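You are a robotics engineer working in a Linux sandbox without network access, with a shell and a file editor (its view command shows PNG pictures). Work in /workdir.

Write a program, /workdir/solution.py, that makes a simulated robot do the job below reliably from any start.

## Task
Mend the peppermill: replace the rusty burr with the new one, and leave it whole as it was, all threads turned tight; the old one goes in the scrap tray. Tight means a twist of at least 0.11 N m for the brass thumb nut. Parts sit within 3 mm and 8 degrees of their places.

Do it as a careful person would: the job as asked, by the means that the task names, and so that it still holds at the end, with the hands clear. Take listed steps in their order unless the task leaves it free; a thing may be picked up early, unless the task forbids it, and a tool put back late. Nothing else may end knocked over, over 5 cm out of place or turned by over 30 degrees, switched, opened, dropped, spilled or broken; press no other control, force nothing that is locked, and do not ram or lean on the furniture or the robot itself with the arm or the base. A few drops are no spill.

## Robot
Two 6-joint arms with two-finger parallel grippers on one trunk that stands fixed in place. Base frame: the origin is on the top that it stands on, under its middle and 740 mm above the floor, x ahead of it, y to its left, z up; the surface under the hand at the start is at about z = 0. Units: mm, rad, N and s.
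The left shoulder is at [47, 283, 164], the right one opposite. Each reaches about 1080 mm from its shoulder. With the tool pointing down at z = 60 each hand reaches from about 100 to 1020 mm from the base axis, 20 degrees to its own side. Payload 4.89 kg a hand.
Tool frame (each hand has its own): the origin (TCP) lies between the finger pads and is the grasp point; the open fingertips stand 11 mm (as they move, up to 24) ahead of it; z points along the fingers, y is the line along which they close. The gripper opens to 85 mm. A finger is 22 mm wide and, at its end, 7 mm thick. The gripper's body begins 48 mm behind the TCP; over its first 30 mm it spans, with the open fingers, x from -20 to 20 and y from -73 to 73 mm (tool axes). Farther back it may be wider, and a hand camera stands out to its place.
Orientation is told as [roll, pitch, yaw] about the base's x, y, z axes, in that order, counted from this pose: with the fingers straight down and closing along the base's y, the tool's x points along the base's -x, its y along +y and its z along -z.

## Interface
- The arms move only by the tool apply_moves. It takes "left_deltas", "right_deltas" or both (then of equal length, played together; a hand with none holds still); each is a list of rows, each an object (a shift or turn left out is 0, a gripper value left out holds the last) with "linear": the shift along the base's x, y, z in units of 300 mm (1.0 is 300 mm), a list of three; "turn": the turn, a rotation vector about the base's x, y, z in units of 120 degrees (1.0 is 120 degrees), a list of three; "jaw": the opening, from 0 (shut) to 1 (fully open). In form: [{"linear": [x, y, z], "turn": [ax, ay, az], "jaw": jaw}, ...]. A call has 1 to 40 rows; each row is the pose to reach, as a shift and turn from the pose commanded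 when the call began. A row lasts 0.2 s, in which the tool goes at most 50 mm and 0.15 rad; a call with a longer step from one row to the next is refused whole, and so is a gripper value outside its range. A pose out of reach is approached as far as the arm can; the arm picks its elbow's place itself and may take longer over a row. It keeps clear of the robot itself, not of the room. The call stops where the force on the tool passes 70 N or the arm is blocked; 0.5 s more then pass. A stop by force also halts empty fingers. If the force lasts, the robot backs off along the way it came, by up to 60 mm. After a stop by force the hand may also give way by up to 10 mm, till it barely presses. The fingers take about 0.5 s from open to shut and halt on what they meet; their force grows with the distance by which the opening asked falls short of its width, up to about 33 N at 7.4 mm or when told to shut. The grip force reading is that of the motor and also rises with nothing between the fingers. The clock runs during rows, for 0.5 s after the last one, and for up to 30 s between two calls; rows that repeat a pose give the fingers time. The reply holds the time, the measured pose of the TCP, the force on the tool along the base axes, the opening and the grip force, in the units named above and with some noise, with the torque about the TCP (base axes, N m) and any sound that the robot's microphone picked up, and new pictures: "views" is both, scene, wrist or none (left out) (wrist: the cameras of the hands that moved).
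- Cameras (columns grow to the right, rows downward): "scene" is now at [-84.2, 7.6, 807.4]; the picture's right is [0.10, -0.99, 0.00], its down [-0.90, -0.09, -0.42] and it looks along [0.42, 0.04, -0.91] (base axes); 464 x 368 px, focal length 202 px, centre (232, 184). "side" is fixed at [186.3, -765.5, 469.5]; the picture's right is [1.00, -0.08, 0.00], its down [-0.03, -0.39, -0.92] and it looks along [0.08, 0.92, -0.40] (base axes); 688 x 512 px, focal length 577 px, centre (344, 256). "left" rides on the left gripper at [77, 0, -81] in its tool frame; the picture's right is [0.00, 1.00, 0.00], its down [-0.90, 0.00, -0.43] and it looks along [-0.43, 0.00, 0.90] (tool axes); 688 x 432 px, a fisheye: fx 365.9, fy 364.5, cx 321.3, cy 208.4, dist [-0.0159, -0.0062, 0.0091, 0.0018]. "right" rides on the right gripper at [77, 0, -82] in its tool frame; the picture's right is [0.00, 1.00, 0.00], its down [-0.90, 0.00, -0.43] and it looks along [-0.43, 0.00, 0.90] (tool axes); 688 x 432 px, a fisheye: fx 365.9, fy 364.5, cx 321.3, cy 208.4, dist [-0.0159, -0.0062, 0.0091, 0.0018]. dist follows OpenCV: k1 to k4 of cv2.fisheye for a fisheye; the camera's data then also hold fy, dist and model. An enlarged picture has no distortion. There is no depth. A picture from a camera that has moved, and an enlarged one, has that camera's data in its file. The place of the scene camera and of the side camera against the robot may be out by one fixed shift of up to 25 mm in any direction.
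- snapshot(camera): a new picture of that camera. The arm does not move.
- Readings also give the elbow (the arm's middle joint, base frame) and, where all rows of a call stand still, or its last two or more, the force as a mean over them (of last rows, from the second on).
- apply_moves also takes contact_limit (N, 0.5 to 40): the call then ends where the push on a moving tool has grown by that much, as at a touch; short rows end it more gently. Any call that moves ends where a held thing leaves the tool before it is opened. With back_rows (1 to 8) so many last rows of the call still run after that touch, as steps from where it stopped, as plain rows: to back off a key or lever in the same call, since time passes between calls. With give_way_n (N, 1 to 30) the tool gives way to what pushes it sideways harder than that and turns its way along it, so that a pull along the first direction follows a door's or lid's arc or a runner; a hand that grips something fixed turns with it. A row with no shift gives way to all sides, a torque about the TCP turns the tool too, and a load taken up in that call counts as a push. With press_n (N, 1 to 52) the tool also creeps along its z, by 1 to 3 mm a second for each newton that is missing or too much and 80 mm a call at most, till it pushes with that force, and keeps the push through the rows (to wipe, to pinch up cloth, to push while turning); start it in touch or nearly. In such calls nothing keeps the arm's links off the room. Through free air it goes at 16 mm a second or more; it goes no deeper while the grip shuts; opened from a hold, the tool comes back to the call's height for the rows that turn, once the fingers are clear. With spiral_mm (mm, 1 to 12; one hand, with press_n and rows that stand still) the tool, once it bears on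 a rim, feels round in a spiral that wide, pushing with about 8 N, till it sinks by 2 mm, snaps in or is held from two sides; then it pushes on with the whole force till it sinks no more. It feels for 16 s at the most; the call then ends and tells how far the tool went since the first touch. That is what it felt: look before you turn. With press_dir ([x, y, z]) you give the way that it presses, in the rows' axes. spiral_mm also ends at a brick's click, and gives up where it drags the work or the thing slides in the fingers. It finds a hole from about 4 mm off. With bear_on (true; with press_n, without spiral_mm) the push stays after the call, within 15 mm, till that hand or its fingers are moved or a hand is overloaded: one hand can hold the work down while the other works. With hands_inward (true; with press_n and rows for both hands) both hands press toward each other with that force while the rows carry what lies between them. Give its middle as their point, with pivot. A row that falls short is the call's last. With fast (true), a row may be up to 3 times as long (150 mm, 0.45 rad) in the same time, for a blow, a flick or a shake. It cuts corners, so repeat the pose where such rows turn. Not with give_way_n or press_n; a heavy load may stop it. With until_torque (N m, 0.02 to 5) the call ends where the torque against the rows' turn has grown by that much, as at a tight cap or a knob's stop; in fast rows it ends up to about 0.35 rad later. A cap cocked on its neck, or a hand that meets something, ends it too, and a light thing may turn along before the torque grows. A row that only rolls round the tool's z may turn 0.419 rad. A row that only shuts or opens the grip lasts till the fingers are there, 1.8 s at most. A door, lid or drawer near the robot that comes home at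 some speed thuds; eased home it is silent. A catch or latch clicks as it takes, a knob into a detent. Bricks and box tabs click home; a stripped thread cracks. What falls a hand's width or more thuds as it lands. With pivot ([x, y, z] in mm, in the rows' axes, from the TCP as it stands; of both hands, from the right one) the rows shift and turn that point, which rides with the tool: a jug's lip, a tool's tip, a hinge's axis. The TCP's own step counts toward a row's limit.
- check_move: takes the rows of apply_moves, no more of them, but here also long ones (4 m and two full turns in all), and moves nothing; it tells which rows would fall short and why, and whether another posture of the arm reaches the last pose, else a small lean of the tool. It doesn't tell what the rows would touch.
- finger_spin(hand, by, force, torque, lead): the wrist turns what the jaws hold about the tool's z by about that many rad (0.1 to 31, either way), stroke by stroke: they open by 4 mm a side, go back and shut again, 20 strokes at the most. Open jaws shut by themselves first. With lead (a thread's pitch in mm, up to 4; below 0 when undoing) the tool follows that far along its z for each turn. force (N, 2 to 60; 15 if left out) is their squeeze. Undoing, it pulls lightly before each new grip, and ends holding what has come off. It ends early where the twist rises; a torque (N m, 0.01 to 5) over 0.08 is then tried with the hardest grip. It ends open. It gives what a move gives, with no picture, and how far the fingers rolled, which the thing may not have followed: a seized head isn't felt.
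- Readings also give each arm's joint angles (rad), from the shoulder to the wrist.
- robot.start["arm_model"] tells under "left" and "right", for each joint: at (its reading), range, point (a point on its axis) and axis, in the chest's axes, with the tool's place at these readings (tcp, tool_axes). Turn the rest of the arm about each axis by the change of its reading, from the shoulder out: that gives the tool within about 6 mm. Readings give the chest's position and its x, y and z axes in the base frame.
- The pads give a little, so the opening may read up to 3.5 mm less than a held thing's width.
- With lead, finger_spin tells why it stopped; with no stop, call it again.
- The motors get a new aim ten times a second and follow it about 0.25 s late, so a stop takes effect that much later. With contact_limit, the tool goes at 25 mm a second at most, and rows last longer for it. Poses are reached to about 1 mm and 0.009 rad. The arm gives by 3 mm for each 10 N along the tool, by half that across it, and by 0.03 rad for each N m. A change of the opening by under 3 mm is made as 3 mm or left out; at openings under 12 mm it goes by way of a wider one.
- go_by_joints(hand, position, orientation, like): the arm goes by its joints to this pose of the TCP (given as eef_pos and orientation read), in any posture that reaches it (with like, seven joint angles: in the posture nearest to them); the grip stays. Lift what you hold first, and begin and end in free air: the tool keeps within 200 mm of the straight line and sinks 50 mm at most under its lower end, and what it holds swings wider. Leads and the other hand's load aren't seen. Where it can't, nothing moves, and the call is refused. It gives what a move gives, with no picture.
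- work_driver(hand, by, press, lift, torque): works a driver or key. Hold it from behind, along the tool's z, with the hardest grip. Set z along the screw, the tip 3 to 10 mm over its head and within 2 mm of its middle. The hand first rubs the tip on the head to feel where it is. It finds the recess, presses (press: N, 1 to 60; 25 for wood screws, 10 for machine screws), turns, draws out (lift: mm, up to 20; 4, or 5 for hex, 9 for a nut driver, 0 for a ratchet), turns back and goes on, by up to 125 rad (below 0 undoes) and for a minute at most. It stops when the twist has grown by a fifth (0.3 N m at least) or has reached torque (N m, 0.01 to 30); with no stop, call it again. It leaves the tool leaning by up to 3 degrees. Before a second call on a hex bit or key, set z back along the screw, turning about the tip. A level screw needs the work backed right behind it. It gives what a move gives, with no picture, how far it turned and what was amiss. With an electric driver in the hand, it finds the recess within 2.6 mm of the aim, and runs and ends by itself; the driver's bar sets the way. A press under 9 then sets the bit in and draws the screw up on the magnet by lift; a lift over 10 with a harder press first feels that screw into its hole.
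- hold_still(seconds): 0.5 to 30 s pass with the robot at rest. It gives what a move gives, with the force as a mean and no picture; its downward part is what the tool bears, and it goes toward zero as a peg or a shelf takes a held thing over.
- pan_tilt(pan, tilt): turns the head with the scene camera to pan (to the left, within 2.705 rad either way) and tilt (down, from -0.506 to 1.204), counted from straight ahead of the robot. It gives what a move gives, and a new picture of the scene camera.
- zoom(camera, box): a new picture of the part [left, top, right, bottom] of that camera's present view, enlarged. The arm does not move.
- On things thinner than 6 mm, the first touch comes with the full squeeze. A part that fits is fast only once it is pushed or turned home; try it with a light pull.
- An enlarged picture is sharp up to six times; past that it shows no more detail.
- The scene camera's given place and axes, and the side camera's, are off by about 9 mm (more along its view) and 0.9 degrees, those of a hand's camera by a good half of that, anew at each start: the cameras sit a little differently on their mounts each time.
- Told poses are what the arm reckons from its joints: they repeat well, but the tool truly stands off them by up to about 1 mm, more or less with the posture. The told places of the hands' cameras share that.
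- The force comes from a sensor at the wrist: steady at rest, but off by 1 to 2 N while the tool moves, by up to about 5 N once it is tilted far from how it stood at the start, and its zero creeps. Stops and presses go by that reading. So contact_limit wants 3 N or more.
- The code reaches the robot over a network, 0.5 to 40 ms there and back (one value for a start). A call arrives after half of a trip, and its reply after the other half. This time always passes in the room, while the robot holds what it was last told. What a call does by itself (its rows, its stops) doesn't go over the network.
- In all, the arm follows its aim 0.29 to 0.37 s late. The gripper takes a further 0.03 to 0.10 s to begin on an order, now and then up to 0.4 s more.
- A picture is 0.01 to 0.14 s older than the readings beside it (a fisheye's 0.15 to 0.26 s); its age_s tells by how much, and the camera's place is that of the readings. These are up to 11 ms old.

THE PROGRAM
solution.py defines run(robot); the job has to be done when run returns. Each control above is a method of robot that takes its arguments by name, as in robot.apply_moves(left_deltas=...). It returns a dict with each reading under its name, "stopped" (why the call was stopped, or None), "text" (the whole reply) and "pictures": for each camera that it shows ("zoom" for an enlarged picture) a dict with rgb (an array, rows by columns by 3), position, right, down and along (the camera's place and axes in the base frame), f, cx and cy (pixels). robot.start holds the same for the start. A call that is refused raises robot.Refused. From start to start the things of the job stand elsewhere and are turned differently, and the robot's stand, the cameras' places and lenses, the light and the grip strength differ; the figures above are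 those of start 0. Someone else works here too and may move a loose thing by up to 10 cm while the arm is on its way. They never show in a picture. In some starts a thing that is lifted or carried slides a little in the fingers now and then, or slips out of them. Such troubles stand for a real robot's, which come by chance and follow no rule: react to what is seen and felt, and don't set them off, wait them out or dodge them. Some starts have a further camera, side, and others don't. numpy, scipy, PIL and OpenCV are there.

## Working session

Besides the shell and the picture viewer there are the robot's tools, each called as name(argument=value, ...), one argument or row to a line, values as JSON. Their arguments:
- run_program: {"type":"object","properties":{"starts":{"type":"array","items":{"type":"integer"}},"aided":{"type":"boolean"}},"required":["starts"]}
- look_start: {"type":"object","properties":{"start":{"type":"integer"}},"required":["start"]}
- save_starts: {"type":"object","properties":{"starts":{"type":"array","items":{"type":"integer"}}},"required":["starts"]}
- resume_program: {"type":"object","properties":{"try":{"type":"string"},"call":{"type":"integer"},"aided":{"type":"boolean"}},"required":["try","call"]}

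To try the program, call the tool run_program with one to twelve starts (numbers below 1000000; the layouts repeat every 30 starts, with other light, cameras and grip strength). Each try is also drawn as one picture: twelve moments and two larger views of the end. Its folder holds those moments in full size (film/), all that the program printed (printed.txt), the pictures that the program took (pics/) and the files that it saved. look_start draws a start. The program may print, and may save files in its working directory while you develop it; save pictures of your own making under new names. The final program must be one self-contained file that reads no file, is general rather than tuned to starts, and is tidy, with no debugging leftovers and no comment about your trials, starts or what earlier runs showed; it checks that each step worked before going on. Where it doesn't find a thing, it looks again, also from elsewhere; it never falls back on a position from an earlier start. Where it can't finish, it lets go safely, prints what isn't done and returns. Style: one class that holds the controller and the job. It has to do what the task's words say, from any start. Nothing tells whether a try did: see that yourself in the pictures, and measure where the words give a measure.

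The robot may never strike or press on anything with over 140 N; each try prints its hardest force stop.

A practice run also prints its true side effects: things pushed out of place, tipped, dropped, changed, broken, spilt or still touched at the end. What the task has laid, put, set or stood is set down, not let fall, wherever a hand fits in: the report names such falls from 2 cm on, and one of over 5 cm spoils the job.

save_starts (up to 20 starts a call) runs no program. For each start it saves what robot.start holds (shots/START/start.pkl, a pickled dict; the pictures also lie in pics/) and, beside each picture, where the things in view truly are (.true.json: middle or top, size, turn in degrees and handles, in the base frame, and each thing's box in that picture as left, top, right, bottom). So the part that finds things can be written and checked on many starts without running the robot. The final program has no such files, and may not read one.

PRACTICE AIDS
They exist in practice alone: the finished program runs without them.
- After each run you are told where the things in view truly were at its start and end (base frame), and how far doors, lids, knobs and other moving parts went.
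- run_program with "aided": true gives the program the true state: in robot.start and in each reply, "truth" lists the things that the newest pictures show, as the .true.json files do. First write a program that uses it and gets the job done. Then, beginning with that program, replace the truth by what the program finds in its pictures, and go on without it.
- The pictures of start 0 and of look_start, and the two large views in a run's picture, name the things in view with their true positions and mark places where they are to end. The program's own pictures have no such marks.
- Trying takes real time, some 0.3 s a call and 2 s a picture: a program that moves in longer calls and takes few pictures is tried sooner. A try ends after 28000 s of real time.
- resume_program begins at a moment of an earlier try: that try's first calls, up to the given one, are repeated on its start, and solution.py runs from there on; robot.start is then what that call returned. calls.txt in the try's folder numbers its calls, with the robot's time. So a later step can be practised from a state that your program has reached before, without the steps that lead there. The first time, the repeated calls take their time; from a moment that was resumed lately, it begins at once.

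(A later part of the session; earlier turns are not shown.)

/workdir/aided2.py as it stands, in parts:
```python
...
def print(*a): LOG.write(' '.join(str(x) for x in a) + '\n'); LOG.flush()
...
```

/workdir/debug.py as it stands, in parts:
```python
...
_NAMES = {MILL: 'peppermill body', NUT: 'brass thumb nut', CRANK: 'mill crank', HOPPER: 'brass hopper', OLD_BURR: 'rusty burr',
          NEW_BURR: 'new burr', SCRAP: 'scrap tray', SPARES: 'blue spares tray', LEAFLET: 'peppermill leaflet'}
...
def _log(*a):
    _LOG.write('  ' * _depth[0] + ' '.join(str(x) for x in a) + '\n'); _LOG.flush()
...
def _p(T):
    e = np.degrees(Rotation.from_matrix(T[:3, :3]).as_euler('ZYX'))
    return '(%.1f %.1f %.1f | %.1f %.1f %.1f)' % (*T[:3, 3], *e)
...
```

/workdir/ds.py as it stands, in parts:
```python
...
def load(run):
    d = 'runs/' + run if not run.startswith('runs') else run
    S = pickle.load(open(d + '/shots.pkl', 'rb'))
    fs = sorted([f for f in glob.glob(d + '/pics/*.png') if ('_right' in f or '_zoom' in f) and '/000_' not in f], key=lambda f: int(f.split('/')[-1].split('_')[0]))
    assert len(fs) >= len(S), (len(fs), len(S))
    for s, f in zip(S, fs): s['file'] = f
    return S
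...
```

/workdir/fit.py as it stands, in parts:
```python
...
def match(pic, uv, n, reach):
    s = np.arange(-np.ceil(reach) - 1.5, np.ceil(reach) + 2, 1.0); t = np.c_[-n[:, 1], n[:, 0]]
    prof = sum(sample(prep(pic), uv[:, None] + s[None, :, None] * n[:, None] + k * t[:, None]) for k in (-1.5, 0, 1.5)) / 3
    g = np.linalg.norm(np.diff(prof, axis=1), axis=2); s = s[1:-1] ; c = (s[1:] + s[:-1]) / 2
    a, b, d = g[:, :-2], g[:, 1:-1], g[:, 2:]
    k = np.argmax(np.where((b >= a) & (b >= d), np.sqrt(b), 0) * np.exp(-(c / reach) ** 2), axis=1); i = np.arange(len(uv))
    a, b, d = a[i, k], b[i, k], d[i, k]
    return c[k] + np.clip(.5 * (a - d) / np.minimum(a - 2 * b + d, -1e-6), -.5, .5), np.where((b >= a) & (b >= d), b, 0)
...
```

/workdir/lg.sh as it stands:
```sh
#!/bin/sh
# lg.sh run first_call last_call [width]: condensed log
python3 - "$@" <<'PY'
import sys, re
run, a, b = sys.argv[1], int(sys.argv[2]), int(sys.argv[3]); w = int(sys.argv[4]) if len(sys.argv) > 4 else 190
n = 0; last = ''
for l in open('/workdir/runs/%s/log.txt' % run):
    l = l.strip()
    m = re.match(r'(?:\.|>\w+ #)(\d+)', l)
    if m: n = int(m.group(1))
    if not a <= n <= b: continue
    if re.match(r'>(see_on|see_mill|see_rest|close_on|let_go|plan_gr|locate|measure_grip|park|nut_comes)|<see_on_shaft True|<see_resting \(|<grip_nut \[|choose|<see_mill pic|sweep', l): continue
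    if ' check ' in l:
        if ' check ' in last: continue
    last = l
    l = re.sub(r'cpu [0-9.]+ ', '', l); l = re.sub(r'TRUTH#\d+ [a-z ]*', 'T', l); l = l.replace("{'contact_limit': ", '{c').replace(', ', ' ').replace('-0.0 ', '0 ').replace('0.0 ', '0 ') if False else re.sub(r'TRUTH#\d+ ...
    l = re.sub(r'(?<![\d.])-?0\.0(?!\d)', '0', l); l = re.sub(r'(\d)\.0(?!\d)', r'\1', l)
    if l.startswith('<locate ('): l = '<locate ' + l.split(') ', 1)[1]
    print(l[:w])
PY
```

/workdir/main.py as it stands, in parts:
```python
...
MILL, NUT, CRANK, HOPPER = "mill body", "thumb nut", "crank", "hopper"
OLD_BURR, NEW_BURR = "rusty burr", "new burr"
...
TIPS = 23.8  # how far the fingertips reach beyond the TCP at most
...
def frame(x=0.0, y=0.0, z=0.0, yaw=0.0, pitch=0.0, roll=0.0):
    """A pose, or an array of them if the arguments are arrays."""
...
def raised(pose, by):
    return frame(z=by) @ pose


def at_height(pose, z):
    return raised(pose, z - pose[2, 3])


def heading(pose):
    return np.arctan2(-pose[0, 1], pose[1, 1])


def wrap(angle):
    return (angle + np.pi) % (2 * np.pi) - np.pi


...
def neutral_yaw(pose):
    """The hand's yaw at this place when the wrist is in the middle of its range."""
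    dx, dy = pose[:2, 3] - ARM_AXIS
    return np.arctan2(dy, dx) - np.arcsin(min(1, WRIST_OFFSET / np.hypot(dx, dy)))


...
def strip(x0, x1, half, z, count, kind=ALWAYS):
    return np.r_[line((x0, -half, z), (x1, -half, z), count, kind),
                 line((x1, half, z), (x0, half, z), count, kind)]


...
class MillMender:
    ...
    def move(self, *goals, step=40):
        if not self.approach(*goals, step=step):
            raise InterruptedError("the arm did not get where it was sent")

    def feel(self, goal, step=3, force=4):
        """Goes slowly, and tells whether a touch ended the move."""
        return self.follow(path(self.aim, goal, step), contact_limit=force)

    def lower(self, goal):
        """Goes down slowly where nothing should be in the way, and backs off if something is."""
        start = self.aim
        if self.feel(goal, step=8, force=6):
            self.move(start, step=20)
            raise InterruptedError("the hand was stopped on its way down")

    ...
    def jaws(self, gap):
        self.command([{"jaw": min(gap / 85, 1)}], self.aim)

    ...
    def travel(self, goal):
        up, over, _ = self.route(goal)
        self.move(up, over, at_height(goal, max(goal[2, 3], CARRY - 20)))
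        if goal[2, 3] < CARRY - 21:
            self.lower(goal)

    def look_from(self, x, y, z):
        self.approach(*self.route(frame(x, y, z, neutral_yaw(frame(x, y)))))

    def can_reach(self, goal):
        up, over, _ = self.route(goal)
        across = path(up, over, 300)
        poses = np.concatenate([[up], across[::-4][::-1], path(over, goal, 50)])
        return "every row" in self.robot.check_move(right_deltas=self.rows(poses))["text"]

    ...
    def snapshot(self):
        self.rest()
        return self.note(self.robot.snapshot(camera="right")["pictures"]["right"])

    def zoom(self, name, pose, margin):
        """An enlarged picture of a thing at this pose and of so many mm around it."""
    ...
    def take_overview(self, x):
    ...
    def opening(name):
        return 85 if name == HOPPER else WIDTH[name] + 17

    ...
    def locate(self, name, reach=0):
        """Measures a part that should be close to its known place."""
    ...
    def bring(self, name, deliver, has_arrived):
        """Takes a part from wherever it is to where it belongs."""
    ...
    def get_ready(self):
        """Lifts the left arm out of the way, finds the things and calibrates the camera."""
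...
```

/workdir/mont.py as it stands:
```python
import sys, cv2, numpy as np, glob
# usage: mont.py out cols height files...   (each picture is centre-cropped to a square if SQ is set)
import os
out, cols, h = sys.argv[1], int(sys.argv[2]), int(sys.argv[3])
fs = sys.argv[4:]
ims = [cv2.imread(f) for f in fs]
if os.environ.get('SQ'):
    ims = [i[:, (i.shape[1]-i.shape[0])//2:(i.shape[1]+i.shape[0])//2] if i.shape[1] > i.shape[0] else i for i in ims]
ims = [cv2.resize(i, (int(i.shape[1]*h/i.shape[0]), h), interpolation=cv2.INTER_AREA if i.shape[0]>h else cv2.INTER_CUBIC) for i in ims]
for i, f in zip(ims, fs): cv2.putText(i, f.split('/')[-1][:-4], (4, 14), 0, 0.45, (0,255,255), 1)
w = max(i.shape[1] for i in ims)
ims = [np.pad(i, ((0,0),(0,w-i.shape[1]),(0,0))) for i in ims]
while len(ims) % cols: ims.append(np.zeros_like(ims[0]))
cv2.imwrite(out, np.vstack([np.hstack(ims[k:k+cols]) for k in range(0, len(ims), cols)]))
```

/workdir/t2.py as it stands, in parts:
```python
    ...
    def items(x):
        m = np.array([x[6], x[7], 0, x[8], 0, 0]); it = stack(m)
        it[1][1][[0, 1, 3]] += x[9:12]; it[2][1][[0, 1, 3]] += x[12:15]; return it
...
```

```bash
cd /workdir && python3 - <<'E'
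import lzma,pickle,glob,re
for d in sorted(glob.glob('runs/02[2-6]_*')):
    try: L=[l.strip() for l in open(d+'/log.txt')]
    except: continue
    u=[l for l in L if l.startswith('>unscrew') or l.startswith('>pick') and 'thumb nut' in l or 'PRINT the thumb nut' in l]
    if len(u)>3: print(d,[x[:42] for x in u])
E
python3 - <<'E'
import lzma,pickle,glob,re
# twist at the end of each undo stroke / first stroke
import numpy as np
for d in sorted(glob.glob('/workdir/runs/026_*')):
    out=pickle.loads(lzma.decompress(open(d+'/rec.pkl','rb').read()))
    yaws=[]
    for i,(n,kw,r) in enumerate(out):
        for x in r.get('truth') or []:
            if x['name']=='peppermill body':
                v=(x['yaw'],tuple(x['centre'][:2]))
                if not yaws or abs(yaws[-1][1][0]-v[0])>1.5 or np.hypot(*np.subtract(yaws[-1][1][1],v[1]))>2: yaws.append((i,v))
    print(d[-7:],yaws)
E
```

```text
runs/022_start11 ['>unscrew #30', '>pick #291 thumb nut', 'PRINT the thumb nut is not where it was; t', '>pick #302 thumb nut']
runs/026_start19 ['>pick #30 thumb nut', '>unscrew #30', 'PRINT the thumb nut slipped out of the fin', '>pick #89 thumb nut', '>unscrew #89', 'PRINT the thumb nut slipped out of the fin']
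start14 [(0, (-124.0, (341.0, 38.0)))]
start15 [(0, (-107.0, (227.0, 40.0)))]
start16 [(0, (-51.0, (280.0, -9.0)))]
start17 [(0, (-83.0, (277.0, -77.0)))]
start18 [(0, (-121.0, (393.0, -78.0)))]
start19 [(0, (-60.0, (152.0, 67.0))), (100, (-10.0, (154.0, 69.0)))]
start20 [(0, (-149.0, (234.0, 101.0)))]
start21 [(0, (-37.0, (236.0, 93.0)))]
start22 [(0, (-35.0, (164.0, 48.0)))]
start23 [(0, (-82.0, (301.0, -27.0)))]
start24 [(0, (-85.0, (217.0, -21.0)))]
_start4 [(0, (-114.0, (362.0, -202.0)))]
```

```bash
cd /workdir && grep -n PRINT runs/022_start4/log.txt | head; ./lg.sh 022_start4 78 104 200 | head -50; python3 summ.py 026 | cut -c1-420
```

```text
102:  PRINT the arm did not get where it was sent; trying again
109:  PRINT the thumb nut slipped out of the fingers; trying again
330:PRINT Stopped: the thumb nut was not found. Not done: take off the thumb nut, take off the crank, take off the hopper, scrap the rusty burr, fit the new burr, fit the hopper, fit the crank, fit the thumb nut, tighten the thumb nut.
.79 t98 {'seconds': 0.6} [190.3 -330 289.5] [-0.004 -0.002 -0.323] F [0.5 0.1 0.2] Mz 0.01 gap 84.8 !! stops so far: 1 the hardest at 302 N
refine pic#80 thumb nut [(100.4 -470.5 0 | 66.1 0 0) 0.158]
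is_part thumb nut False q 0.16 col 0.00 rg -0.22 bg 0.30 g 0.65
.81 t99 {'seconds': 0.6} [190.3 -330 289.5] [-0.004 -0.002 -0.323] F [0 0.2 0.1] Mz 0.02 gap 84.8 !! stops so far: 1 the hardest at 302 N
refine pic#82 thumb nut [(147 -222.9 0 | 66.1 0 0) 0.145]
is_part thumb nut False q 0.15 col 0.00 rg -0.15 bg 0.21 g 0.01
.83 t100 {'seconds': 0.6} [190.3 -330 289.5] [-0.004 -0.002 -0.323] F [0.2 0.3 0.1] Mz 0.02 gap 84.8 !! stops so far: 1 the hardest at 302 N
refine pic#84 thumb nut [(356.3 -375.6 5 | 66.1 0 0) 0.266]
is_part thumb nut False q 0.27 col 0.00 rg -0.48 bg 0.52 g -0.43
.85 t101 {'seconds': 0.6} [190.3 -330 289.5] [-0.004 -0.002 -0.323] F [0.4 0.2 0.2] Mz 0.02 gap 84.8 !! stops so far: 1 the hardest at 302 N
refine pic#86 thumb nut [(81 -441.2 0 | 66.1 0 0) 0.200]
is_part thumb nut False q 0.20 col 0.00 rg -0.20 bg 0.25 g -0.55
<scan False cpu 0.5
>scan #86 thumb nut [390 -110]
.87 t104  [390 -109.8 289.1] [0.002 0.003 0.468] F [0.1 0.3 0.3] Mz 0.01 gap 84.8 !! stops so far: 1 the hardest at 302 N
.88 t105 {'seconds': 0.6} [390 -110.1 289.3] [0.002 0.002 0.468] F [0 -0.2 0.4] Mz 0.01 gap 84.8 !! stops so far: 1 the hardest at 302 N
.90 t106 {'seconds': 0.6} [390 -110.1 289.3] [0.002 0.002 0.468] F [0.3 -0.1 0.2] Mz 0.01 gap 84.8 !! stops so far: 1 the hardest at 302 N
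refine pic#91 thumb nut [(263.3 -137 0 | 66.1 0 0) 0.378]
is_part thumb nut False q 0.38 col 0.00 rg -0.18 bg 0.26 g -0.88
.92 t108 {'seconds': 0.6} [390 -110.1 289.3] [0.002 0.002 0.468] F [0.4 0 0.5] Mz 0.01 gap 84.8 !! stops so far: 1 the hardest at 302 N
refine pic#93 thumb nut [(479.2 9.6 0 | 66.1 0 0) 0.300]
is_part thumb nut False q 0.30 col 0.00 rg -0.17 bg 0.23 g 0.35
.94 t109 {'seconds': 0.6} [390 -110.1 289.3] [0.002 0.002 0.468] F [0.3 -0.3 0.5] Mz 0.01 gap 84.8 !! stops so far: 1 the hardest at 302 N
refine pic#95 thumb nut [(478.3 -49.4 0 | 66.1 0 0) 0.217]
is_part thumb nut False q 0.22 col 0.00 rg -0.18 bg 0.23 g 0.55
.96 t110 {'seconds': 0.6} [390 -110.1 289.3] [0.002 0.002 0.468] F [0.2 0.1 0.2] Mz 0.01 gap 84.8 !! stops so far: 1 the hardest at 302 N
refine pic#97 thumb nut [(478.1 -109.4 0 | 66.1 0 0) 0.253]
is_part thumb nut False q 0.25 col 0.00 rg -0.17 bg 0.23 g 0.36
<scan False cpu 0.4
>scan #97 thumb nut [390 -330]
.98 t112  [390 -330.2 289.7] [0.003 0.002 -0.113] F [0.2 0.1 0.2] Mz -0.01 gap 84.8 !! stops so far: 1 the hardest at 302 N
.99 t113 {'seconds': 0.6} [390.1 -330.1 289.7] [0.003 0.002 -0.112] F [0.1 0.2 0.2] Mz -0.02 gap 84.8 !! stops so far: 1 the hardest at 302 N
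.101 t114 {'seconds': 0.6} [390.1 -330.1 289.7] [0.003 0.002 -0.112] F [0 0.2 0.3] Mz -0.02 gap 84.8 !! stops so far: 1 the hardest at 302 N
refine pic#102 thumb nut [(361.6 -375.9 5 | 66.1 0 0) 0.309]
is_part thumb nut False q 0.31 col 0.00 rg -0.47 bg 0.49 g -0.37
.103 t116 {'seconds': 0.6} [390.1 -330.1 289.7] [0.003 0.002 -0.112] F [0 0.2 0.4] Mz -0.02 gap 84.8 !! stops so far: 1 the hardest at 302 N
refine pic#104 thumb nut [(301 -396.8 5 | 66.1 0 0) 0.272]
is_part thumb nut False q 0.27 col 0.00 rg -0.41 bg 0.47 g -0.31
4 ok calls 430 clock 634.0 cal ['0.573'] spirals 2 torque ['0.230'] ['#112 the crank slipped out of the fingers', '#147 the rusty burr slipped out of the fingers', '#239 the hopper slipped out of the fingers']
14 ok calls 378 clock 570.2 cal ['0.710'] spirals 1 torque ['0.220'] []
15 ok calls 409 clock 621.8 cal ['0.731'] spirals 1 torque ['0.220'] []
16 ok calls 382 clock 587.9 cal ['0.695'] spirals 1 torque ['0.220'] []
17 ok calls 419 clock 586.6 cal ['0.610'] spirals 0 torque ['0.240'] []
18 ok calls 379 clock 602.3 cal ['0.705'] spirals 1 torque ['0.270'] []
19 FAIL calls 421 clock 537.9 cal ['0.752'] spirals 0 torque [] ['#85 the thumb nut slipped out of the fingers', '#105 the thumb nut slipped out of the fingers', '#129 the mill had moved', '#181 the rusty burr slipped out of the fingers', '#269 the new burr slipped out of the fingers', '#336 the hopper is not where it was', '#400 the crank slipped out of the fingers', '#419 Stopped: the hand cannot get at the crank. 
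20 FAIL calls 185 clock 236.7 cal ['0.705'] spirals 0 torque [] ['#83 the thumb nut slipped out of the fingers', '#181 Stopped: the thumb nut was not found. Not done: take off the thumb nut']
21 ok calls 383 clock 599.8 cal ['0.706'] spirals 0 torque ['0.310'] []
22 ok calls 411 clock 603.7 cal ['0.746'] spirals 0 torque ['0.300'] []
23 ok calls 398 clock 602.5 cal ['0.713'] spirals 2 torque ['0.250'] []
24 ok calls 434 clock 629.4 cal ['0.685'] spirals 0 torque ['0.260', '0.260'] ['#130 the hopper slipped out of the fingers', '#398 >straighten_crank #398']
```

```bash
cd /workdir && cat > slips.py <<'E'
import lzma,pickle,glob,re,sys
import numpy as np
N={'thumb nut':'brass thumb nut','crank':'mill crank','hopper':'brass hopper','rusty burr':'rusty burr','new burr':'new burr'}
for d in sorted(sum([glob.glob('runs/%s_*'%p) for p in sys.argv[1:]],[])):
    try: out=pickle.loads(lzma.decompress(open(d+'/rec.pkl','rb').read()))
    except Exception as e: continue
    n=0
    for l in open(d+'/log.txt'):
        l=l.strip(); m = re.match(r'(?:\.|>\w+ #)(\d+)', l)
        if m: n=int(m.group(1))
        m=re.match(r'PRINT the (.*) slipped',l)
        if m:
            name=N[m.group(1)]
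            def tr(i,nm): 
                return next((x for x in out[i][2].get('truth') or [] if x['name']==nm),None)
            before=next((tr(i,name) for i in range(n-1,0,-1) if tr(i,name)),None)
            after=[tr(i,name) for i in range(n+1,min(n+8,len(out))) if tr(i,name)]
            mill=next((tr(i,'peppermill body') for i in range(n,0,-1) if tr(i,'peppermill body')),None)
            f=lambda t:t and '%s tilt %s'%([int(v) for v in t['centre']],t.get('tilt'))
            print(d[5:],n,m.group(1),'hand',np.round(out[n][2].get('right_eef_pos',0)).astype(int).tolist(),'mill',mill and [int(v) for v in mill['centre'][:2]],'|',f(before),'->',f(after[-1] if after else None))
E
python3 slips.py 017 018 019 020 021 022 026; python3 - <<'E'
import lzma,pickle
out=pickle.loads(lzma.decompress(open('/workdir/runs/026_start19/rec.pkl','rb').read()))
print([x for x in out[-1][2]['truth'] if 'crank' in x['name']])
out=pickle.loads(lzma.decompress(open('/workdir/runs/026_start20/rec.pkl','rb').read()))
print([x for x in out[88][2]['truth'] if 'nut' in x['name']])
E
```

```text
022_start3 226 hopper hand [274, 74, 220] mill [233, -52] | [279, 101, 63] tilt 0 -> [285, 97, 24] tilt 0
022_start4 52 thumb nut hand [211, -160, 186] mill [210, -158] | [208, -160, 137] tilt 0 -> [210, -158, 136] tilt 0
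026_start19 85 thumb nut hand [161, 50, 220] mill [152, 67] | [152, 67, 177] tilt 0 -> [152, 67, 143] tilt 0
026_start19 105 thumb nut hand [198, -15, 220] mill [154, 69] | [154, 69, 178] tilt 0 -> [210, -106, 10] tilt 0
026_start19 181 rusty burr hand [152, 68, 153] mill [153, 68] | [153, 69, 79] tilt 0 -> [154, 68, 79] tilt 0
026_start19 269 new burr hand [210, -327, 76] mill [153, 68] | [206, -333, 19] tilt 0 -> [212, -330, 19] tilt 0
026_start19 400 crank hand [80, -105, 70] mill [153, 68] | [111, -110, 15] tilt 0 -> [100, -132, 11] tilt 90
026_start20 83 thumb nut hand [244, -12, 220] mill [235, 101] | [235, 101, 177] tilt 0 -> [275, -54, 13] tilt 90
026_start24 130 hopper hand [300, 139, 200] mill [217, -21] | [216, -22, 164] tilt 0 -> [314, 50, 24] tilt 0
026_start4 112 crank hand [393, -12, 37] mill [362, -203] | [380, -40, 64] tilt 1 -> [392, -37, 15] tilt 0
026_start4 147 rusty burr hand [362, -203, 172] mill [362, -203] | [362, -203, 79] tilt 0 -> [362, -203, 79] tilt 0
026_start4 239 hopper hand [260, -51, 217] mill [362, -202] | [260, -51, 64] tilt 0 -> [267, -56, 24] tilt 0
[{'name': 'mill crank', 'centre': [100.0, -132.0, 11.0], 'size': [81.0, 22.0, 30.0], 'yaw': 1.0, 'tilt': 90, 'foot_top_z': [-1.0, 22.0]}]
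[{'name': 'brass thumb nut', 'centre': [275.0, -54.0, 13.0], 'size': [25.0, 25.0, 19.0], 'yaw': -134.0, 'tilt': 90, 'foot_top_z': [-4.0, 29.0]}]
```

```bash
cd /workdir && cat x2.py x_torque.py | head -70; nproc; free -g | head -2; df -h /workdir | tail -1; ls shots | head -40 | tr '\n' ' '; ls v | head -50 | tr '\n' ' '
```

```text
def run(robot):
    global _LOG
    _LOG = open('log.txt', 'w')
    rec = _Rec(robot)
    class J(MillMender):
        def __init__(self, robot):
            self.robot = robot; self.state = robot.hold_still(seconds=0.5); self.aim = self.hand; self.held = None
    j = J(rec)
    def T():
        t = {x['name']: x for x in robot.zoom(camera='right', box=[100, 0, 550, 400])['truth']}
        return [(t[n]['yaw'], t[n]['tilt'], t[n]['foot_top_z'][0]) for n in ('peppermill body', 'mill crank', 'brass thumb nut') if n in t]
    j.things = {MILL: frame(212.0, 99.6, -0.3, 1.51)}
    print(T())
    for foot in (128.6, 127.7):
        j.grip_nut(foot, STROKE / 2)
        print('grip', T())
        for k in range(8):
            s = j.twist(-STROKE / 8, -PITCH / 8, 0.08, until_torque=0.08)
            print(s, j.state['right_moment'][2], T())
            if s: break

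def run(robot):
    global _LOG
    _LOG = open('log.txt', 'w')
    rec = _Rec(robot)
    class J(MillMender):
        def __init__(self, robot):
            self.robot = robot; self.state = robot.hold_still(seconds=0.5); self.aim = self.hand; self.held = None
    j = J(rec)
    def T():
        t = {x['name']: x for x in robot.zoom(camera='right', box=[200, 50, 450, 300])['truth']}
        return [t[n]['yaw'] for n in ('peppermill body', 'mill crank', 'brass thumb nut') if n in t]
    j.things = {MILL: frame(*j.hand[:2, 3], 0, heading(j.hand))}
    _, m0 = j.grip_nut(127, 0)
    print(T())
    for sign, n in PLAN:
        for k in range(n):
            j.twist(sign * 0.03, rate=0.03); m = j.state['right_moment'][2] - m0
            print('%+d hand %.1f M %.2f' % (sign, np.degrees(heading(j.hand)), m), T())
    j.jaws(42); j.move(raised(j.aim, 50))
2
               total        used        free      shared  buff/cache   available
Mem:               3           0           3           0           0           3
/dev/vda        252G  1.7G   80G   3% /
0 1 10 11 12 13 14 15 16 17 18 19 2 20 21 22 23 24 25 26 27 28 29 3 4 5 6 7 8 9 a.png b.png c.png cal0.pkl cal1.pkl dims_new.pkl m0.png m1.png main_v1.py 
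```

```bash
cd /workdir && python3 - <<'E'
import pickle,numpy as np
s=pickle.load(open('shots/0/start.pkl','rb'))
m=s['arm_model']['right']
print(m if not isinstance(m,dict) else {k:(v if k!='joints' else '') for k,v in m.items()})
for j in m.get('joints',[]): print(j)
E
./lg.sh 026_start19 144 156 170 | head -30;  ./lg.sh 026_start19 392 421 170 | head -40
```

```text
{'at': [0.09826, -0.06597, 0.0, 1.53572, 1.46922, 1.57045, 0.09826], 'range': [[-2.96706, 2.96706], [-1.65806, 1.95477], [0.0, 0.0], [0.03491, 2.86234], [-1.15192, 4.76475], [-2.96706, 2.96706], [-3.05433, 3.05433]], 'point': [[60.0, -420.0, 0.0], [46.5, -282.7, 0.0], [46.5, -282.7, 0.0], [31.5, -415.8, 424.1], [419.6, -377.5, 463.6], [407.1, -251.1, 463.6], [506.6, -241.3, 363.6]], 'axis': [[0.0, 0.0, 1.0], [-0.0981, 0.9952, 0.0], [0.0, 0.0, 0.0], [-0.0981, 0.9952, 0.0], [0.0981, -0.9952, 0.0], [-0.9952, -0.0981, 0.0007], [-0.0007, 0.0003, -1.0]], 'slides': [False, False, False, False, False, False, False], 'tcp': [506.5, -241.2, 221.5], 'tool_axes': [[-1.0, 0.0, 0.0007], [0.0, 1.0, 0.0003], [-0.0007, 0.0003, -1.0]]}
.144 t240 {c6} [78.9 -104.4 76.6] [0.002 0.077 2.962] F [-0.8 -0.3 -0.3] Mz 0.01 gap 19.9
match pic#146 crank [(80.4 -104.8 49 | 169.9 -0.4 -0.1) 0.934]
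<measure_grip True grip (0.6 0 -27.7 | 0.2 -4.8 -0.3) T[111 -110] yaw -10 tilt 0 z [49 79] | est (80.4 -104.8 49 | 169.9 -0.4 -0.1) err [-1 -0.1]
.147 t244 {c6} [78.6 -104.1 35.3] [0.001 0.084 2.962] F [-0.7 -0.6 0.3] Mz 0.04 gap 19.9
.148 t245 {c3} [78.6 -104.2 27.9] [0.001 0.084 2.962] F [-0.2 -0.7 0.3] Mz 0.01 gap 19.9
.149 t246  [78.6 -104.2 27.9] [0.001 0.084 2.962] F [-0.5 -0.5 -0.2] Mz 0.01 gap 37.2
match pic#152 crank [(80.6 -104.4 0.1 | 169.8 0 0) 0.944]
is_part crank True q 0.94 col 1.00 rg -0.19 bg 0.26 g -0.67
<locate T[111 -110] yaw -10 tilt 0 z [0 30] | est (80.6 -104.4 0.1 | 169.8 0 0) err [-0.9 0.3]
>bring #152 hopper park is_parked
>pick #152 hopper
<plan_grasp (0 0 41.8 | 0 0 0) cpu 0
.154 t250  [78.5 -104.2 69.8] [0.001 0.084 2.962] F [-0.4 -0.7 -0.5] Mz 0 gap 85.1
match pic#157 mill body [(153.6 68.9 0 | 169.9 0 0) 0.847]
.395 t509 {c6} [79.9 -105 30.2] [-0.002 0 2.965] F [-1.4 0.1 1] Mz 0 gap 37.2
match pic#397 crank [(80.7 -104.6 -0.1 | 169.8 0 0) 0.941]
is_part crank True q 0.94 col 1.00 rg -0.19 bg 0.24 g -0.88
<locate T[111 -110] yaw -10 tilt 0 z [0 30] | est (80.7 -104.6 -0.1 | 169.8 0 0) err [-0.8 0.1]
.398 t511 {c4} [79.8 -105 30.2] [-0.002 0 2.965] F [-1.3 0.4 1.1] Mz 0.01 gap 37.2
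.399 t512  [79.8 -105 30.2] [-0.002 0 2.965] F [-0.7 -0.5 0.9] Mz 0 gap 19.9
.400 t514  [80.5 -104.7 69.7] [-0.002 0 2.965] F [-0.8 0.5 0] Mz -0.01 gap 0 !! stopped in row 4 (right hand): the held thing left the tool; the commanded pose is now the
<pick RAISED InterruptedError('the crank slipped out of the fingers')
PRINT the crank slipped out of the fingers; trying again
>search #400 crank
.401 t515  [80.6 -104.7 69.8] [-0.002 0 2.965] F [-0.7 0.8 -0.3] Mz -0.01 gap 84.7
>scan #401 crank [170 -104.79]
match pic#406 crank [(129.7 -135.1 0 | -9.1 0 0) 0.171]
is_part crank False q 0.17 col 0.50 rg 0.00 bg -0.00 g -0.12
match pic#408 crank [(221.9 -254.3 0 | 30 0 0) 0.213]
is_part crank False q 0.21 col 0.92 rg -0.03 bg -0.00 g -0.63
match pic#410 crank [(175.2 18.6 65 | -10.5 0 0) 0.287]
is_part crank False q 0.29 col 0.00 rg 0.12 bg -0.05 g -0.32
match pic#412 crank [(340.6 -78.5 0 | -97.9 0 0) 0.206]
is_part crank False q 0.21 col 0.00 rg 0.02 bg -0.07 g -0.28
<scan False cpu 3
>scan #412 crank [190 -110]
match pic#417 crank [(129.1 -130.6 0 | 1.1 0 0) 0.260]
is_part crank False q 0.26 col 0.58 rg 0.00 bg -0.00 g -0.02
match pic#419 crank [(363.7 -135.9 0 | 86.4 0 0) 0.431]
is_part crank True q 0.43 col 1.00 rg -0.17 bg 0.21 g -1.24
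<scan True cpu 2.9
<search None T[100 -132] yaw 1 tilt 90 z [-1 22] | est (363.7 -135.9 0 | 86.4 0 0) err [261.8 -33.8]
>pick #419 crank
<plan_grasp RAISED RuntimeError('the hand cannot get at the crank')
<pick RAISED RuntimeError('the hand cannot get at the crank')
<bring RAISED RuntimeError('the hand cannot get at the crank')
PRINT Stopped: the hand cannot get at the crank. Not done: fit the crank fit the thumb nut tighten the thumb nut.
>withdraw #419
.420 t537  [189.6 -110.2 289.9] [0.002 0.002 0.787] F [-1 -0.4 -0.6] Mz 0 gap 84.7
END calls 421 clock 537.9 cpu 28.045324005
```

```bash
cd /workdir && cp main.py v/main_v2.py && cat > x_tip.py <<'E'

class Tipper(MillMender):
    def grab(self, name, level, lean, tips):
        pinch = tips + 5.5 * np.cos(lean) + 11 * abs(np.sin(lean))
        hand = level @ frame(z=pinch, pitch=lean) @ frame(z=TIPS - 5.5)
        self.jaws(self.opening(name) + 8 * (name != HOPPER))
        self.travel(raised(hand, 70)); self.lower(hand); self.jaws(0)
        _log('GRAB', name, self.gap)
        self.move(raised(self.aim, 40), step=12)
        return pinch
    def lay(self, name, x, y, turn, pitch, low):
        spot = frame(x, y)
        level = frame(x, y, 0, neutral_yaw(spot) + turn)
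        hand = level @ frame(z=low, pitch=pitch) @ frame(z=TIPS - 5.5)
        _log('CHECK', self.can_reach(hand))
        self.travel(raised(hand, 25)); self.feel(hand, step=2, force=3)
        _log('LAY', name, _p(self.hand), _p(hand))
        self.snap('held ' + name)
        self.jaws(self.opening(name) + 8 * (name != HOPPER)); self.move(raised(self.aim, 60), step=15)
        return level
    def snap(self, label):
        p = self.snapshot(); _log('SNAP', label, self.robot.n)
    def views(self, name, x, y):
        for dx, dy, z in ((60, 70, 290), (0, 0, 110)):
            self.look_from(x + dx, y + dy, z)
            self.snap(name)
            self.zoom(NUT, frame(x, y, 0), 70 if name == CRANK else 42 if name == HOPPER else 18); _log('ZOOM', name, self.robot.n, self.robot.truth.get(_NAMES[name]))
    def run(self):
        self.get_ready()
        for name in (NUT, CRANK, HOPPER, OLD_BURR):
            self.bring(name, self.park, self.is_parked)
        self.travel(at_height(self.things[NEW_BURR], 100)); self.locate(NEW_BURR, 12)
        _log('STATE', {n: _p(p) for n, p in self.things.items()})
        open('state.pkl', 'wb').write(_pickle.dumps({k: v for k, v in self.__dict__.items() if k in ('mount', 'things', 'table_colour', 'camera_on_hand')}))
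        for name in (NUT, CRANK, HOPPER, OLD_BURR, NEW_BURR):
            try:
                pose = self.things[name]
                level = frame(*pose[:3, 3], neutral_yaw(pose)) if name != CRANK else pose @ frame(x=-60, yaw=np.pi / 2)
                if name == CRANK and abs(wrap(heading(level) - neutral_yaw(level))) > 1.6: level = level @ frame(yaw=np.pi)
                x, y = level[:2, 3] if name != NEW_BURR else (380, -300)
                self.grab(name, level, -0.5, {CRANK: 13, HOPPER: 16}.get(name, 3.5))
                level = self.lay(name, x, y, 0, 1.0, 15.5)
                self.views(name, x, y)
                t = self.robot.truth[_NAMES[name]]
                if name != CRANK: level[:2, 3] = t['centre'][:2]
                self.grab(name, level, -0.5, {HOPPER: 16}.get(name, 3.5))
                self.lay(name, x, y, 0, 1.0, 15.5)
                self.views(name, x, y)
            except (InterruptedError, RuntimeError) as e:
                _log('FAILED', name, e); self.jaws(85); self.move(at_height(self.aim, 220))
        self.take_overview(230)
MillMender = Tipper
E
cat main.py debug.py x_tip.py > solution.py && python3 -c "import solution"; grep -h "calibrate True" runs/026_start1[45678]/log.txt | cut -c1-200
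```

```text
  <calibrate True cpu 2.1 mount (0.1 -0.9 -2.0 | 0.1 0.2 0.2) TRUTH#30 mill body [341.0, 38.0] yaw -124.0 tilt 0 z [0.0, 137.0] | est (340.8 38.4 0.0 | 55.8 0.0 0.0) err [-0.2, 0.4]
  <calibrate True cpu 2.3 mount (-0.7 -1.0 -13.2 | 0.4 -0.1 -0.3) TRUTH#30 mill body [227.0, 40.0] yaw -107.0 tilt 0 z [0.0, 137.0] | est (227.4 40.0 0.0 | 72.4 0.0 0.0) err [0.4, -0.0]
  <calibrate True cpu 2.2 mount (4.1 -0.5 -0.4 | -0.3 0.0 -0.2) TRUTH#30 mill body [280.0, -9.0] yaw -51.0 tilt 0 z [0.0, 137.0] | est (279.8 -9.1 0.0 | 128.7 0.0 0.0) err [-0.2, -0.1]
  <calibrate True cpu 2.2 mount (-1.3 3.8 4.1 | 0.2 -0.0 0.1) TRUTH#30 mill body [277.0, -77.0] yaw -83.0 tilt 0 z [0.0, 137.0] | est (276.7 -76.8 0.0 | 96.7 0.0 0.0) err [-0.3, 0.2]
  <calibrate True cpu 2.1 mount (1.0 3.0 -4.0 | -0.1 -0.3 0.5) TRUTH#30 mill body [393.0, -78.0] yaw -121.0 tilt 0 z [0.0, 137.0] | est (393.3 -78.7 0.0 | 59.4 0.0 0.0) err [0.3, -0.7]
```

run_program(
  starts=[16],
  aided=true,
)

```text
start 16: the program ran to its end; ended at 447 s after 261 calls; force stops 0; side effects: mill old burr was dropped, not set down; picture: runs/027_start16/film.png
truly, at the start (base frame, mm): peppermill body middle [280.0, -9.0, 69.0], turned -51.0 degrees; new burr middle [380.0, -233.0, 19.0], turned -61.0 degrees; brass hopper middle [280.0, -9.0, 89.0], turned -51.0 degrees; mill crank middle [299.0, -33.0, 130.0], turned -51.0 degrees; brass thumb nut middle [280.0, -9.0, 137.0], turned -51.0 degrees; rusty burr middle [280.0, -9.0, 79.0], turned -51.0 degrees; mill scrap top [340.0, 219.0, 4.0], turned -67.0 degrees; peppermill leaflet middle [603.0, -122.0, 133.0], turned -88.0 degrees; scrap tray middle [340.0, 219.0, 11.0], turned -67.0 degrees; blue spares tray middle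 [380.0, -233.0, 6.0], turned -61.0 degrees
truly, at the end (base frame, mm): peppermill body middle [279.0, -9.0, 69.0], turned -51.0 degrees; new burr middle [380.0, -233.0, 19.0], turned -61.0 degrees; brass hopper middle [159.0, -110.0, 24.0], turned -51.0 degrees; mill crank middle [482.0, 143.0, 11.0], turned -156.0 degrees; brass thumb nut middle [180.0, 111.0, 10.0], turned -89.0 degrees; rusty burr middle [440.0, 51.0, 14.0], turned -118.0 degrees; mill scrap top [340.0, 219.0, 4.0], turned -67.0 degrees; scrap tray middle [340.0, 219.0, 11.0], turned -67.0 degrees
```

```bash
cd /workdir && sed -n '/STATE/,$p' runs/027_start16/log.txt | grep -v "^\s*\.[0-9]* t" | cut -c1-260; ls runs/027_start16/pics | tail -42 | tr '\n' ' '
```

```text
STATE {'leaflet': '(507.7 -130.2 0.0 | 1.1 0.0 0.0)', 'spares tray': '(378.7 -234.5 0.0 | 119.1 0.0 0.0)', 'scrap tray': '(338.9 213.4 0.0 | 112.2 0.0 0.0)', 'mill body': '(279.4 -8.8 -0.1 | 128.6 -0.0 0.0)', 'rusty burr': '(439.3 -58.8 0.0 | 128.7 -0.0 -0.0)'
GRAB thumb nut 24.3
CHECK True
LAY thumb nut (186.9 124.1 25.4 | 64.2 57.1 0.4) (187.2 124.8 25.4 | 63.7 57.3 0.0)
SNAP held thumb nut 179
SNAP thumb nut 184
ZOOM thumb nut 186 {'name': 'brass thumb nut', 'centre': [188.0, 103.0, 13.0], 'size': [25.0, 25.0, 19.0], 'yaw': -26.0, 'tilt': 90, 'foot_top_z': [-4.0, 29.0], 'call': 186}
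SNAP thumb nut 189
ZOOM thumb nut 191 {'name': 'brass thumb nut', 'centre': [188.0, 103.0, 13.0], 'size': [25.0, 25.0, 19.0], 'yaw': -26.0, 'tilt': 90, 'foot_top_z': [-4.0, 29.0], 'call': 191}
GRAB thumb nut 24.7
CHECK True
LAY thumb nut (186.5 124.4 25.1 | 63.7 56.9 0.0) (187.2 124.8 25.4 | 63.7 57.3 0.0)
SNAP held thumb nut 203
SNAP thumb nut 208
ZOOM thumb nut 210 {'name': 'brass thumb nut', 'centre': [180.0, 111.0, 10.0], 'size': [25.0, 25.0, 19.0], 'yaw': -89.0, 'tilt': 180, 'foot_top_z': [0.0, 19.0], 'call': 210}
SNAP thumb nut 213
ZOOM thumb nut 215 {'name': 'brass thumb nut', 'centre': [180.0, 111.0, 10.0], 'size': [25.0, 25.0, 19.0], 'yaw': -89.0, 'tilt': 180, 'foot_top_z': [0.0, 19.0], 'call': 215}
GRAB crank 21.7
CHECK True
FAILED crank the hand was stopped on its way down
FAILED hopper the hand was stopped on its way down
GRAB rusty burr 31.5
CHECK True
FAILED rusty burr the hand was stopped on its way down
FAILED new burr the hand was stopped on its way down
END calls 261 clock 447.2 cpu 8.864095027
146_zoom.json 146_zoom.png 151_zoom.json 151_zoom.png 162_zoom.json 162_zoom.png 168_zoom.json 168_zoom.png 174_zoom.json 174_zoom.png 188_zoom.json 188_zoom.png 195_zoom.json 195_zoom.png 199_zoom.json 199_zoom.png 213_right.json 213_right.png 219_right.json 219_right.png 221_zoom.json 221_zoom.png 224_right.json 224_right.png 226_zoom.json 226_zoom.png 240_right.json 240_right.png 245_right.json 245_right.png 247_zoom.json 247_zoom.png 250_right.json 250_right.png 252_zoom.json 252_zoom.png 296_right.json 296_right.png 299_right.json 299_right.png 302_right.json 302_right.png 
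```

```bash
cd /workdir && ./lg.sh 027_start16 216 261 330 | cut -c1-330; python3 - <<'E'
import lzma,pickle
out=pickle.loads(lzma.decompress(open('/workdir/runs/027_start16/rec.pkl','rb').read()))
print({x['name']:x['centre'] for x in out[168][2]['truth'] if 'centre' in x})
for i in range(216,250):
    n,kw,r=out[i]
    if n=='apply_moves': print(i,kw,r['right_eef_pos'],r['right_orientation'],r['right_wrist_force'])
E
P=runs/027_start16/pics; SQ=1 python3 mont.py v/a.png 4 330 $P/213_right.png $P/221_zoom.png $P/226_zoom.png $P/240_right.png $P/247_zoom.png $P/252_zoom.png $P/296_right.png $P/302_right.png
```

```text
.216 t357  [180.4 110.2 110.3] [0.004 -0.004 1.115] F [0.3 0.3 0.5] Mz -0.03 gap 45.2
.218 t364 {c6} [411.7 59.8 109.5] [-0.002 -0.501 0.674] F [-0.5 -0.4 0.5] Mz -0.06 gap 45.2
.219 t367 {c6} [411.7 60 39.4] [-0.002 -0.501 0.674] F [0.2 -0.3 0.1] Mz 0.01 gap 45.2
.220 t368  [411.7 60 39.6] [-0.002 -0.501 0.674] F [0.3 -0.4 0.5] Mz 0.01 gap 21.7
GRAB crank 21.7
CHECK True
.224 t381 {c6} [427.6 79.2 99.9] [0.001 0.951 0.724] F [2.4 -0.1 -1.1] Mz -0.19 gap 21.7 !! hardest press of base trunk or arm so far: 77 N stopped in row 18 (right hand): the arm was blocked (forearm on something outside); the commanded pose is now the measured one
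.225 t383  [429.9 75.6 200.1] [-0.005 1.002 0.719] F [2.5 0.5 -0.8] Mz -0.11 gap 21.7 !! hardest press of base trunk or arm so far: 77 N
FAILED crank the hand was stopped on its way down
.226 t384  [429.9 75.6 200] [-0.005 1.002 0.719] F [2.5 0.5 0] Mz -0.12 gap 84.7 !! heard: thud hardest press of base trunk or arm so far: 77 N
.227 t385  [429.9 75.6 220] [-0.005 1 0.719] F [2.2 0.5 -0.8] Mz -0.15 gap 84.7 !! hardest press of base trunk or arm so far: 77 N
.228 t386  [429.9 75.6 220] [-0.005 1.002 0.719] F [2 0.6 -0.7] Mz -0.12 gap 84.7 !! hardest press of base trunk or arm so far: 77 N
.229 t390  [153.1 -117.2 200] [0 -0.501 0.855] F [-0.2 -0.4 -0.2] Mz -0.02 gap 84.7 !! hardest press of base trunk or arm so far: 77 N
.230 t393 {c6} [153.1 -117.3 130.9] [0 -0.501 0.857] F [0.3 -1 -0.2] Mz 0.03 gap 84.7 !! hardest press of base trunk or arm so far: 77 N
.231 t394  [153.3 -117.9 200.4] [0 -0.499 0.857] F [0.4 -0.1 -0.7] Mz -0.03 gap 84.7 !! hardest press of base trunk or arm so far: 77 N
FAILED hopper the hand was stopped on its way down
.232 t395  [153.3 -117.9 200] [0 -0.499 0.857] F [0.4 -0.1 -0.9] Mz -0.03 gap 84.7 !! hardest press of base trunk or arm so far: 77 N
.233 t396  [153.3 -118 219.9] [0 -0.499 0.855] F [0.7 -0.4 -0.6] Mz -0.01 gap 84.7 !! hardest press of base trunk or arm so far: 77 N
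.234 t397  [153.3 -118 219.8] [0 -0.499 0.855] F [0.7 -0.6 -0.5] Mz 0 gap 56.6 !! hardest press of base trunk or arm so far: 77 N
.235 t400  [431.8 -62.8 199.5] [-0.002 -0.492 0.517] F [-0.7 0.1 -0.4] Mz -0.07 gap 56.6 !! hardest press of base trunk or arm so far: 77 N
.236 t404 {c6} [432 -63 99.8] [-0.002 -0.494 0.517] F [-1.1 0.1 -0.3] Mz -0.09 gap 56.6 !! hardest press of base trunk or arm so far: 77 N
.237 t408 {c6} [431.7 -62.9 29.8] [-0.002 -0.494 0.517] F [-0.4 0.1 0] Mz -0.05 gap 56.6 !! hardest press of base trunk or arm so far: 77 N
.238 t410  [431.6 -62.9 29.9] [-0.002 -0.494 0.515] F [-0.6 0.3 0.1] Mz -0.08 gap 31.5 !! hardest press of base trunk or arm so far: 77 N
GRAB rusty burr 31.5
.239 t411  [431.9 -62.8 70.3] [-0.002 -0.492 0.515] F [-0.5 0.1 -1.3] Mz -0.1 gap 31.5 !! hardest press of base trunk or arm so far: 77 N
CHECK True
.241 t415  [453.1 -51.3 199.9] [0.01 1.004 0.527] F [2.7 -0.4 -1.3] Mz -0.15 gap 31.5 !! hardest press of base trunk or arm so far: 77 N
.242 t419 {c6} [450.9 -49.7 164.8] [0.004 0.967 0.522] F [3 -0.5 -1] Mz -0.2 gap 31.5 !! hardest press of base trunk or arm so far: 80 N stopped in row 8 (right hand): the arm was blocked (hand on something outside); the commanded pose is now the measured one
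.243 t420  [452.4 -51.3 199.9] [0.002 0.998 0.522] F [2.6 -0.1 -1.5] Mz -0.17 gap 31.5 !! hardest press of base trunk or arm so far: 80 N
FAILED rusty burr the hand was stopped on its way down
.244 t421  [452.5 -51.3 199.9] [0.002 0.998 0.522] F [2.5 -0.2 -0.5] Mz -0.17 gap 85.1 !! heard: thud hardest press of base trunk or arm so far: 80 N
.245 t422  [452.1 -51.4 220.1] [0.002 0.997 0.522] F [3.1 0.1 -0.7] Mz -0.15 gap 85.1 !! hardest press of base trunk or arm so far: 80 N
.246 t423  [452.1 -51.4 220] [0.002 0.998 0.522] F [3.3 0.2 -1.3] Mz -0.15 gap 56.2 !! hardest press of base trunk or arm so far: 80 N
.247 t427  [370.6 -234.3 200.1] [0.002 -0.501 0.178] F [-1 1.3 0.1] Mz -0.14 gap 56.2 !! hardest press of base trunk or arm so far: 80 N
.248 t432 {c6} [370.8 -234.5 105.2] [0.002 -0.499 0.178] F [-0.9 1.3 -0.5] Mz -0.13 gap 56.2 !! hardest press of base trunk or arm so far: 80 N
.249 t434 {c6} [370.6 -234.8 73.3] [0.002 -0.499 0.178] F [-0.5 0.8 -0.2] Mz -0.09 gap 56.2 !! hardest press of base trunk or arm so far: 80 N
.250 t435  [370.5 -233.9 105.3] [0.002 -0.499 0.178] F [-1 0.7 -0.4] Mz -0.11 gap 56.2 !! hardest press of base trunk or arm so far: 80 N
FAILED new burr the hand was stopped on its way down
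.251 t436  [370.5 -233.8 105.3] [-0.007 -0.499 0.183] F [-0.9 0.5 -0.9] Mz -0.06 gap 85.1 !! hardest press of base trunk or arm so far: 80 N
.252 t437  [370.8 -233.5 220.9] [-0.007 -0.497 0.181] F [-0.8 0.5 -0.1] Mz -0.1 gap 85.1 !! hardest press of base trunk or arm so far: 80 N
.253 t439  [229.5 -249.6 400.7] [-0.006 -0.002 0.003] F [0.3 0.4 0] Mz -0.04 gap 85.1 !! hardest press of base trunk or arm so far: 80 N
.254 t440 {'seconds': 0.6} [229.6 -249.5 400.6] [-0.006 0 0.003] F [0.3 0.4 0] Mz -0.04 gap 85.1 !! hardest press of base trunk or arm so far: 80 N
.256 t443  [229.6 0.8 400] [-0.006 0 0.003] F [0.4 -0.1 0] Mz -0.03 gap 85.1 !! hardest press of base trunk or arm so far: 80 N
.257 t444 {'seconds': 0.6} [229.8 0.4 400.1] [-0.004 0 0.003] F [0.5 0 0] Mz -0.04 gap 85.1 !! hardest press of base trunk or arm so far: 80 N
.259 t446  [229.8 230.7 399.7] [-0.006 0 0.003] F [-0.5 0 0.1] Mz -0.02 gap 85.1 !! hardest press of base trunk or arm so far: 80 N
.260 t447 {'seconds': 0.6} [229.9 230.4 400] [-0.004 0 0.003] F [-0.2 -0.1 0.3] Mz -0.02 gap 85.1 !! hardest press of base trunk or arm so far: 80 N
END calls 261 clock 447.2 cpu 8.864095027
{'peppermill body': [279.0, -9.0, 69.0], 'new burr': [380.0, -233.0, 19.0], 'brass hopper': [159.0, -110.0, 24.0], 'mill crank': [400.0, 89.0, 15.0], 'brass thumb nut': [180.0, 111.0, 10.0], 'rusty burr': [440.0, -59.0, 14.0], 'blue spares tray': [380.0, -233.0, 6.0], 'peppermill leaflet': [603.0, -122.0, 133.0]}
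216 {} [180.4, 110.2, 110.3] [0.004, -0.004, 1.115] [0.3, 0.3, 0.5]
217 {} [411.2, 59.6, 199.7] [0.0, -0.501, 0.674] [0.3, -1.0, -0.4]
218 {'contact_limit': 6} [411.7, 59.8, 109.5] [-0.002, -0.501, 0.674] [-0.5, -0.4, 0.5]
219 {'contact_limit': 6} [411.7, 60.0, 39.4] [-0.002, -0.501, 0.674] [0.2, -0.3, 0.1]
220 {} [411.7, 60.0, 39.6] [-0.002, -0.501, 0.674] [0.3, -0.4, 0.5]
221 {} [411.1, 59.7, 79.4] [-0.002, -0.499, 0.674] [-0.1, -0.3, -1.4]
223 {} [429.9, 75.4, 199.8] [0.007, 0.997, 0.726] [2.1, -0.3, -0.7]
224 {'contact_limit': 6} [427.6, 79.2, 99.9] [0.001, 0.951, 0.724] [2.4, -0.1, -1.1]
225 {} [429.9, 75.6, 200.1] [-0.005, 1.002, 0.719] [2.5, 0.5, -0.8]
226 {} [429.9, 75.6, 200.0] [-0.005, 1.002, 0.719] [2.5, 0.5, 0.0]
227 {} [429.9, 75.6, 220.0] [-0.005, 1.0, 0.719] [2.2, 0.5, -0.8]
228 {} [429.9, 75.6, 220.0] [-0.005, 1.002, 0.719] [2.0, 0.6, -0.7]
229 {} [153.1, -117.2, 200.0] [0.0, -0.501, 0.855] [-0.2, -0.4, -0.2]
230 {'contact_limit': 6} [153.1, -117.3, 130.9] [0.0, -0.501, 0.857] [0.3, -1.0, -0.2]
231 {} [153.3, -117.9, 200.4] [0.0, -0.499, 0.857] [0.4, -0.1, -0.7]
232 {} [153.3, -117.9, 200.0] [0.0, -0.499, 0.857] [0.4, -0.1, -0.9]
233 {} [153.3, -118.0, 219.9] [0.0, -0.499, 0.855] [0.7, -0.4, -0.6]
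234 {} [153.3, -118.0, 219.8] [0.0, -0.499, 0.855] [0.7, -0.6, -0.5]
235 {} [431.8, -62.8, 199.5] [-0.002, -0.492, 0.517] [-0.7, 0.1, -0.4]
236 {'contact_limit': 6} [432.0, -63.0, 99.8] [-0.002, -0.494, 0.517] [-1.1, 0.1, -0.3]
237 {'contact_limit': 6} [431.7, -62.9, 29.8] [-0.002, -0.494, 0.517] [-0.4, 0.1, 0.0]
238 {} [431.6, -62.9, 29.9] [-0.002, -0.494, 0.515] [-0.6, 0.3, 0.1]
239 {} [431.9, -62.8, 70.3] [-0.002, -0.492, 0.515] [-0.5, 0.1, -1.3]
241 {} [453.1, -51.3, 199.9] [0.01, 1.004, 0.527] [2.7, -0.4, -1.3]
242 {'contact_limit': 6} [450.9, -49.7, 164.8] [0.004, 0.967, 0.522] [3.0, -0.5, -1.0]
243 {} [452.4, -51.3, 199.9] [0.002, 0.998, 0.522] [2.6, -0.1, -1.5]
244 {} [452.5, -51.3, 199.9] [0.002, 0.998, 0.522] [2.5, -0.2, -0.5]
245 {} [452.1, -51.4, 220.1] [0.002, 0.997, 0.522] [3.1, 0.1, -0.7]
246 {} [452.1, -51.4, 220.0] [0.002, 0.998, 0.522] [3.3, 0.2, -1.3]
247 {} [370.6, -234.3, 200.1] [0.002, -0.501, 0.178] [-1.0, 1.3, 0.1]
248 {'contact_limit': 6} [370.8, -234.5, 105.2] [0.002, -0.499, 0.178] [-0.9, 1.3, -0.5]
249 {'contact_limit': 6} [370.6, -234.8, 73.3] [0.002, -0.499, 0.178] [-0.5, 0.8, -0.2]
```

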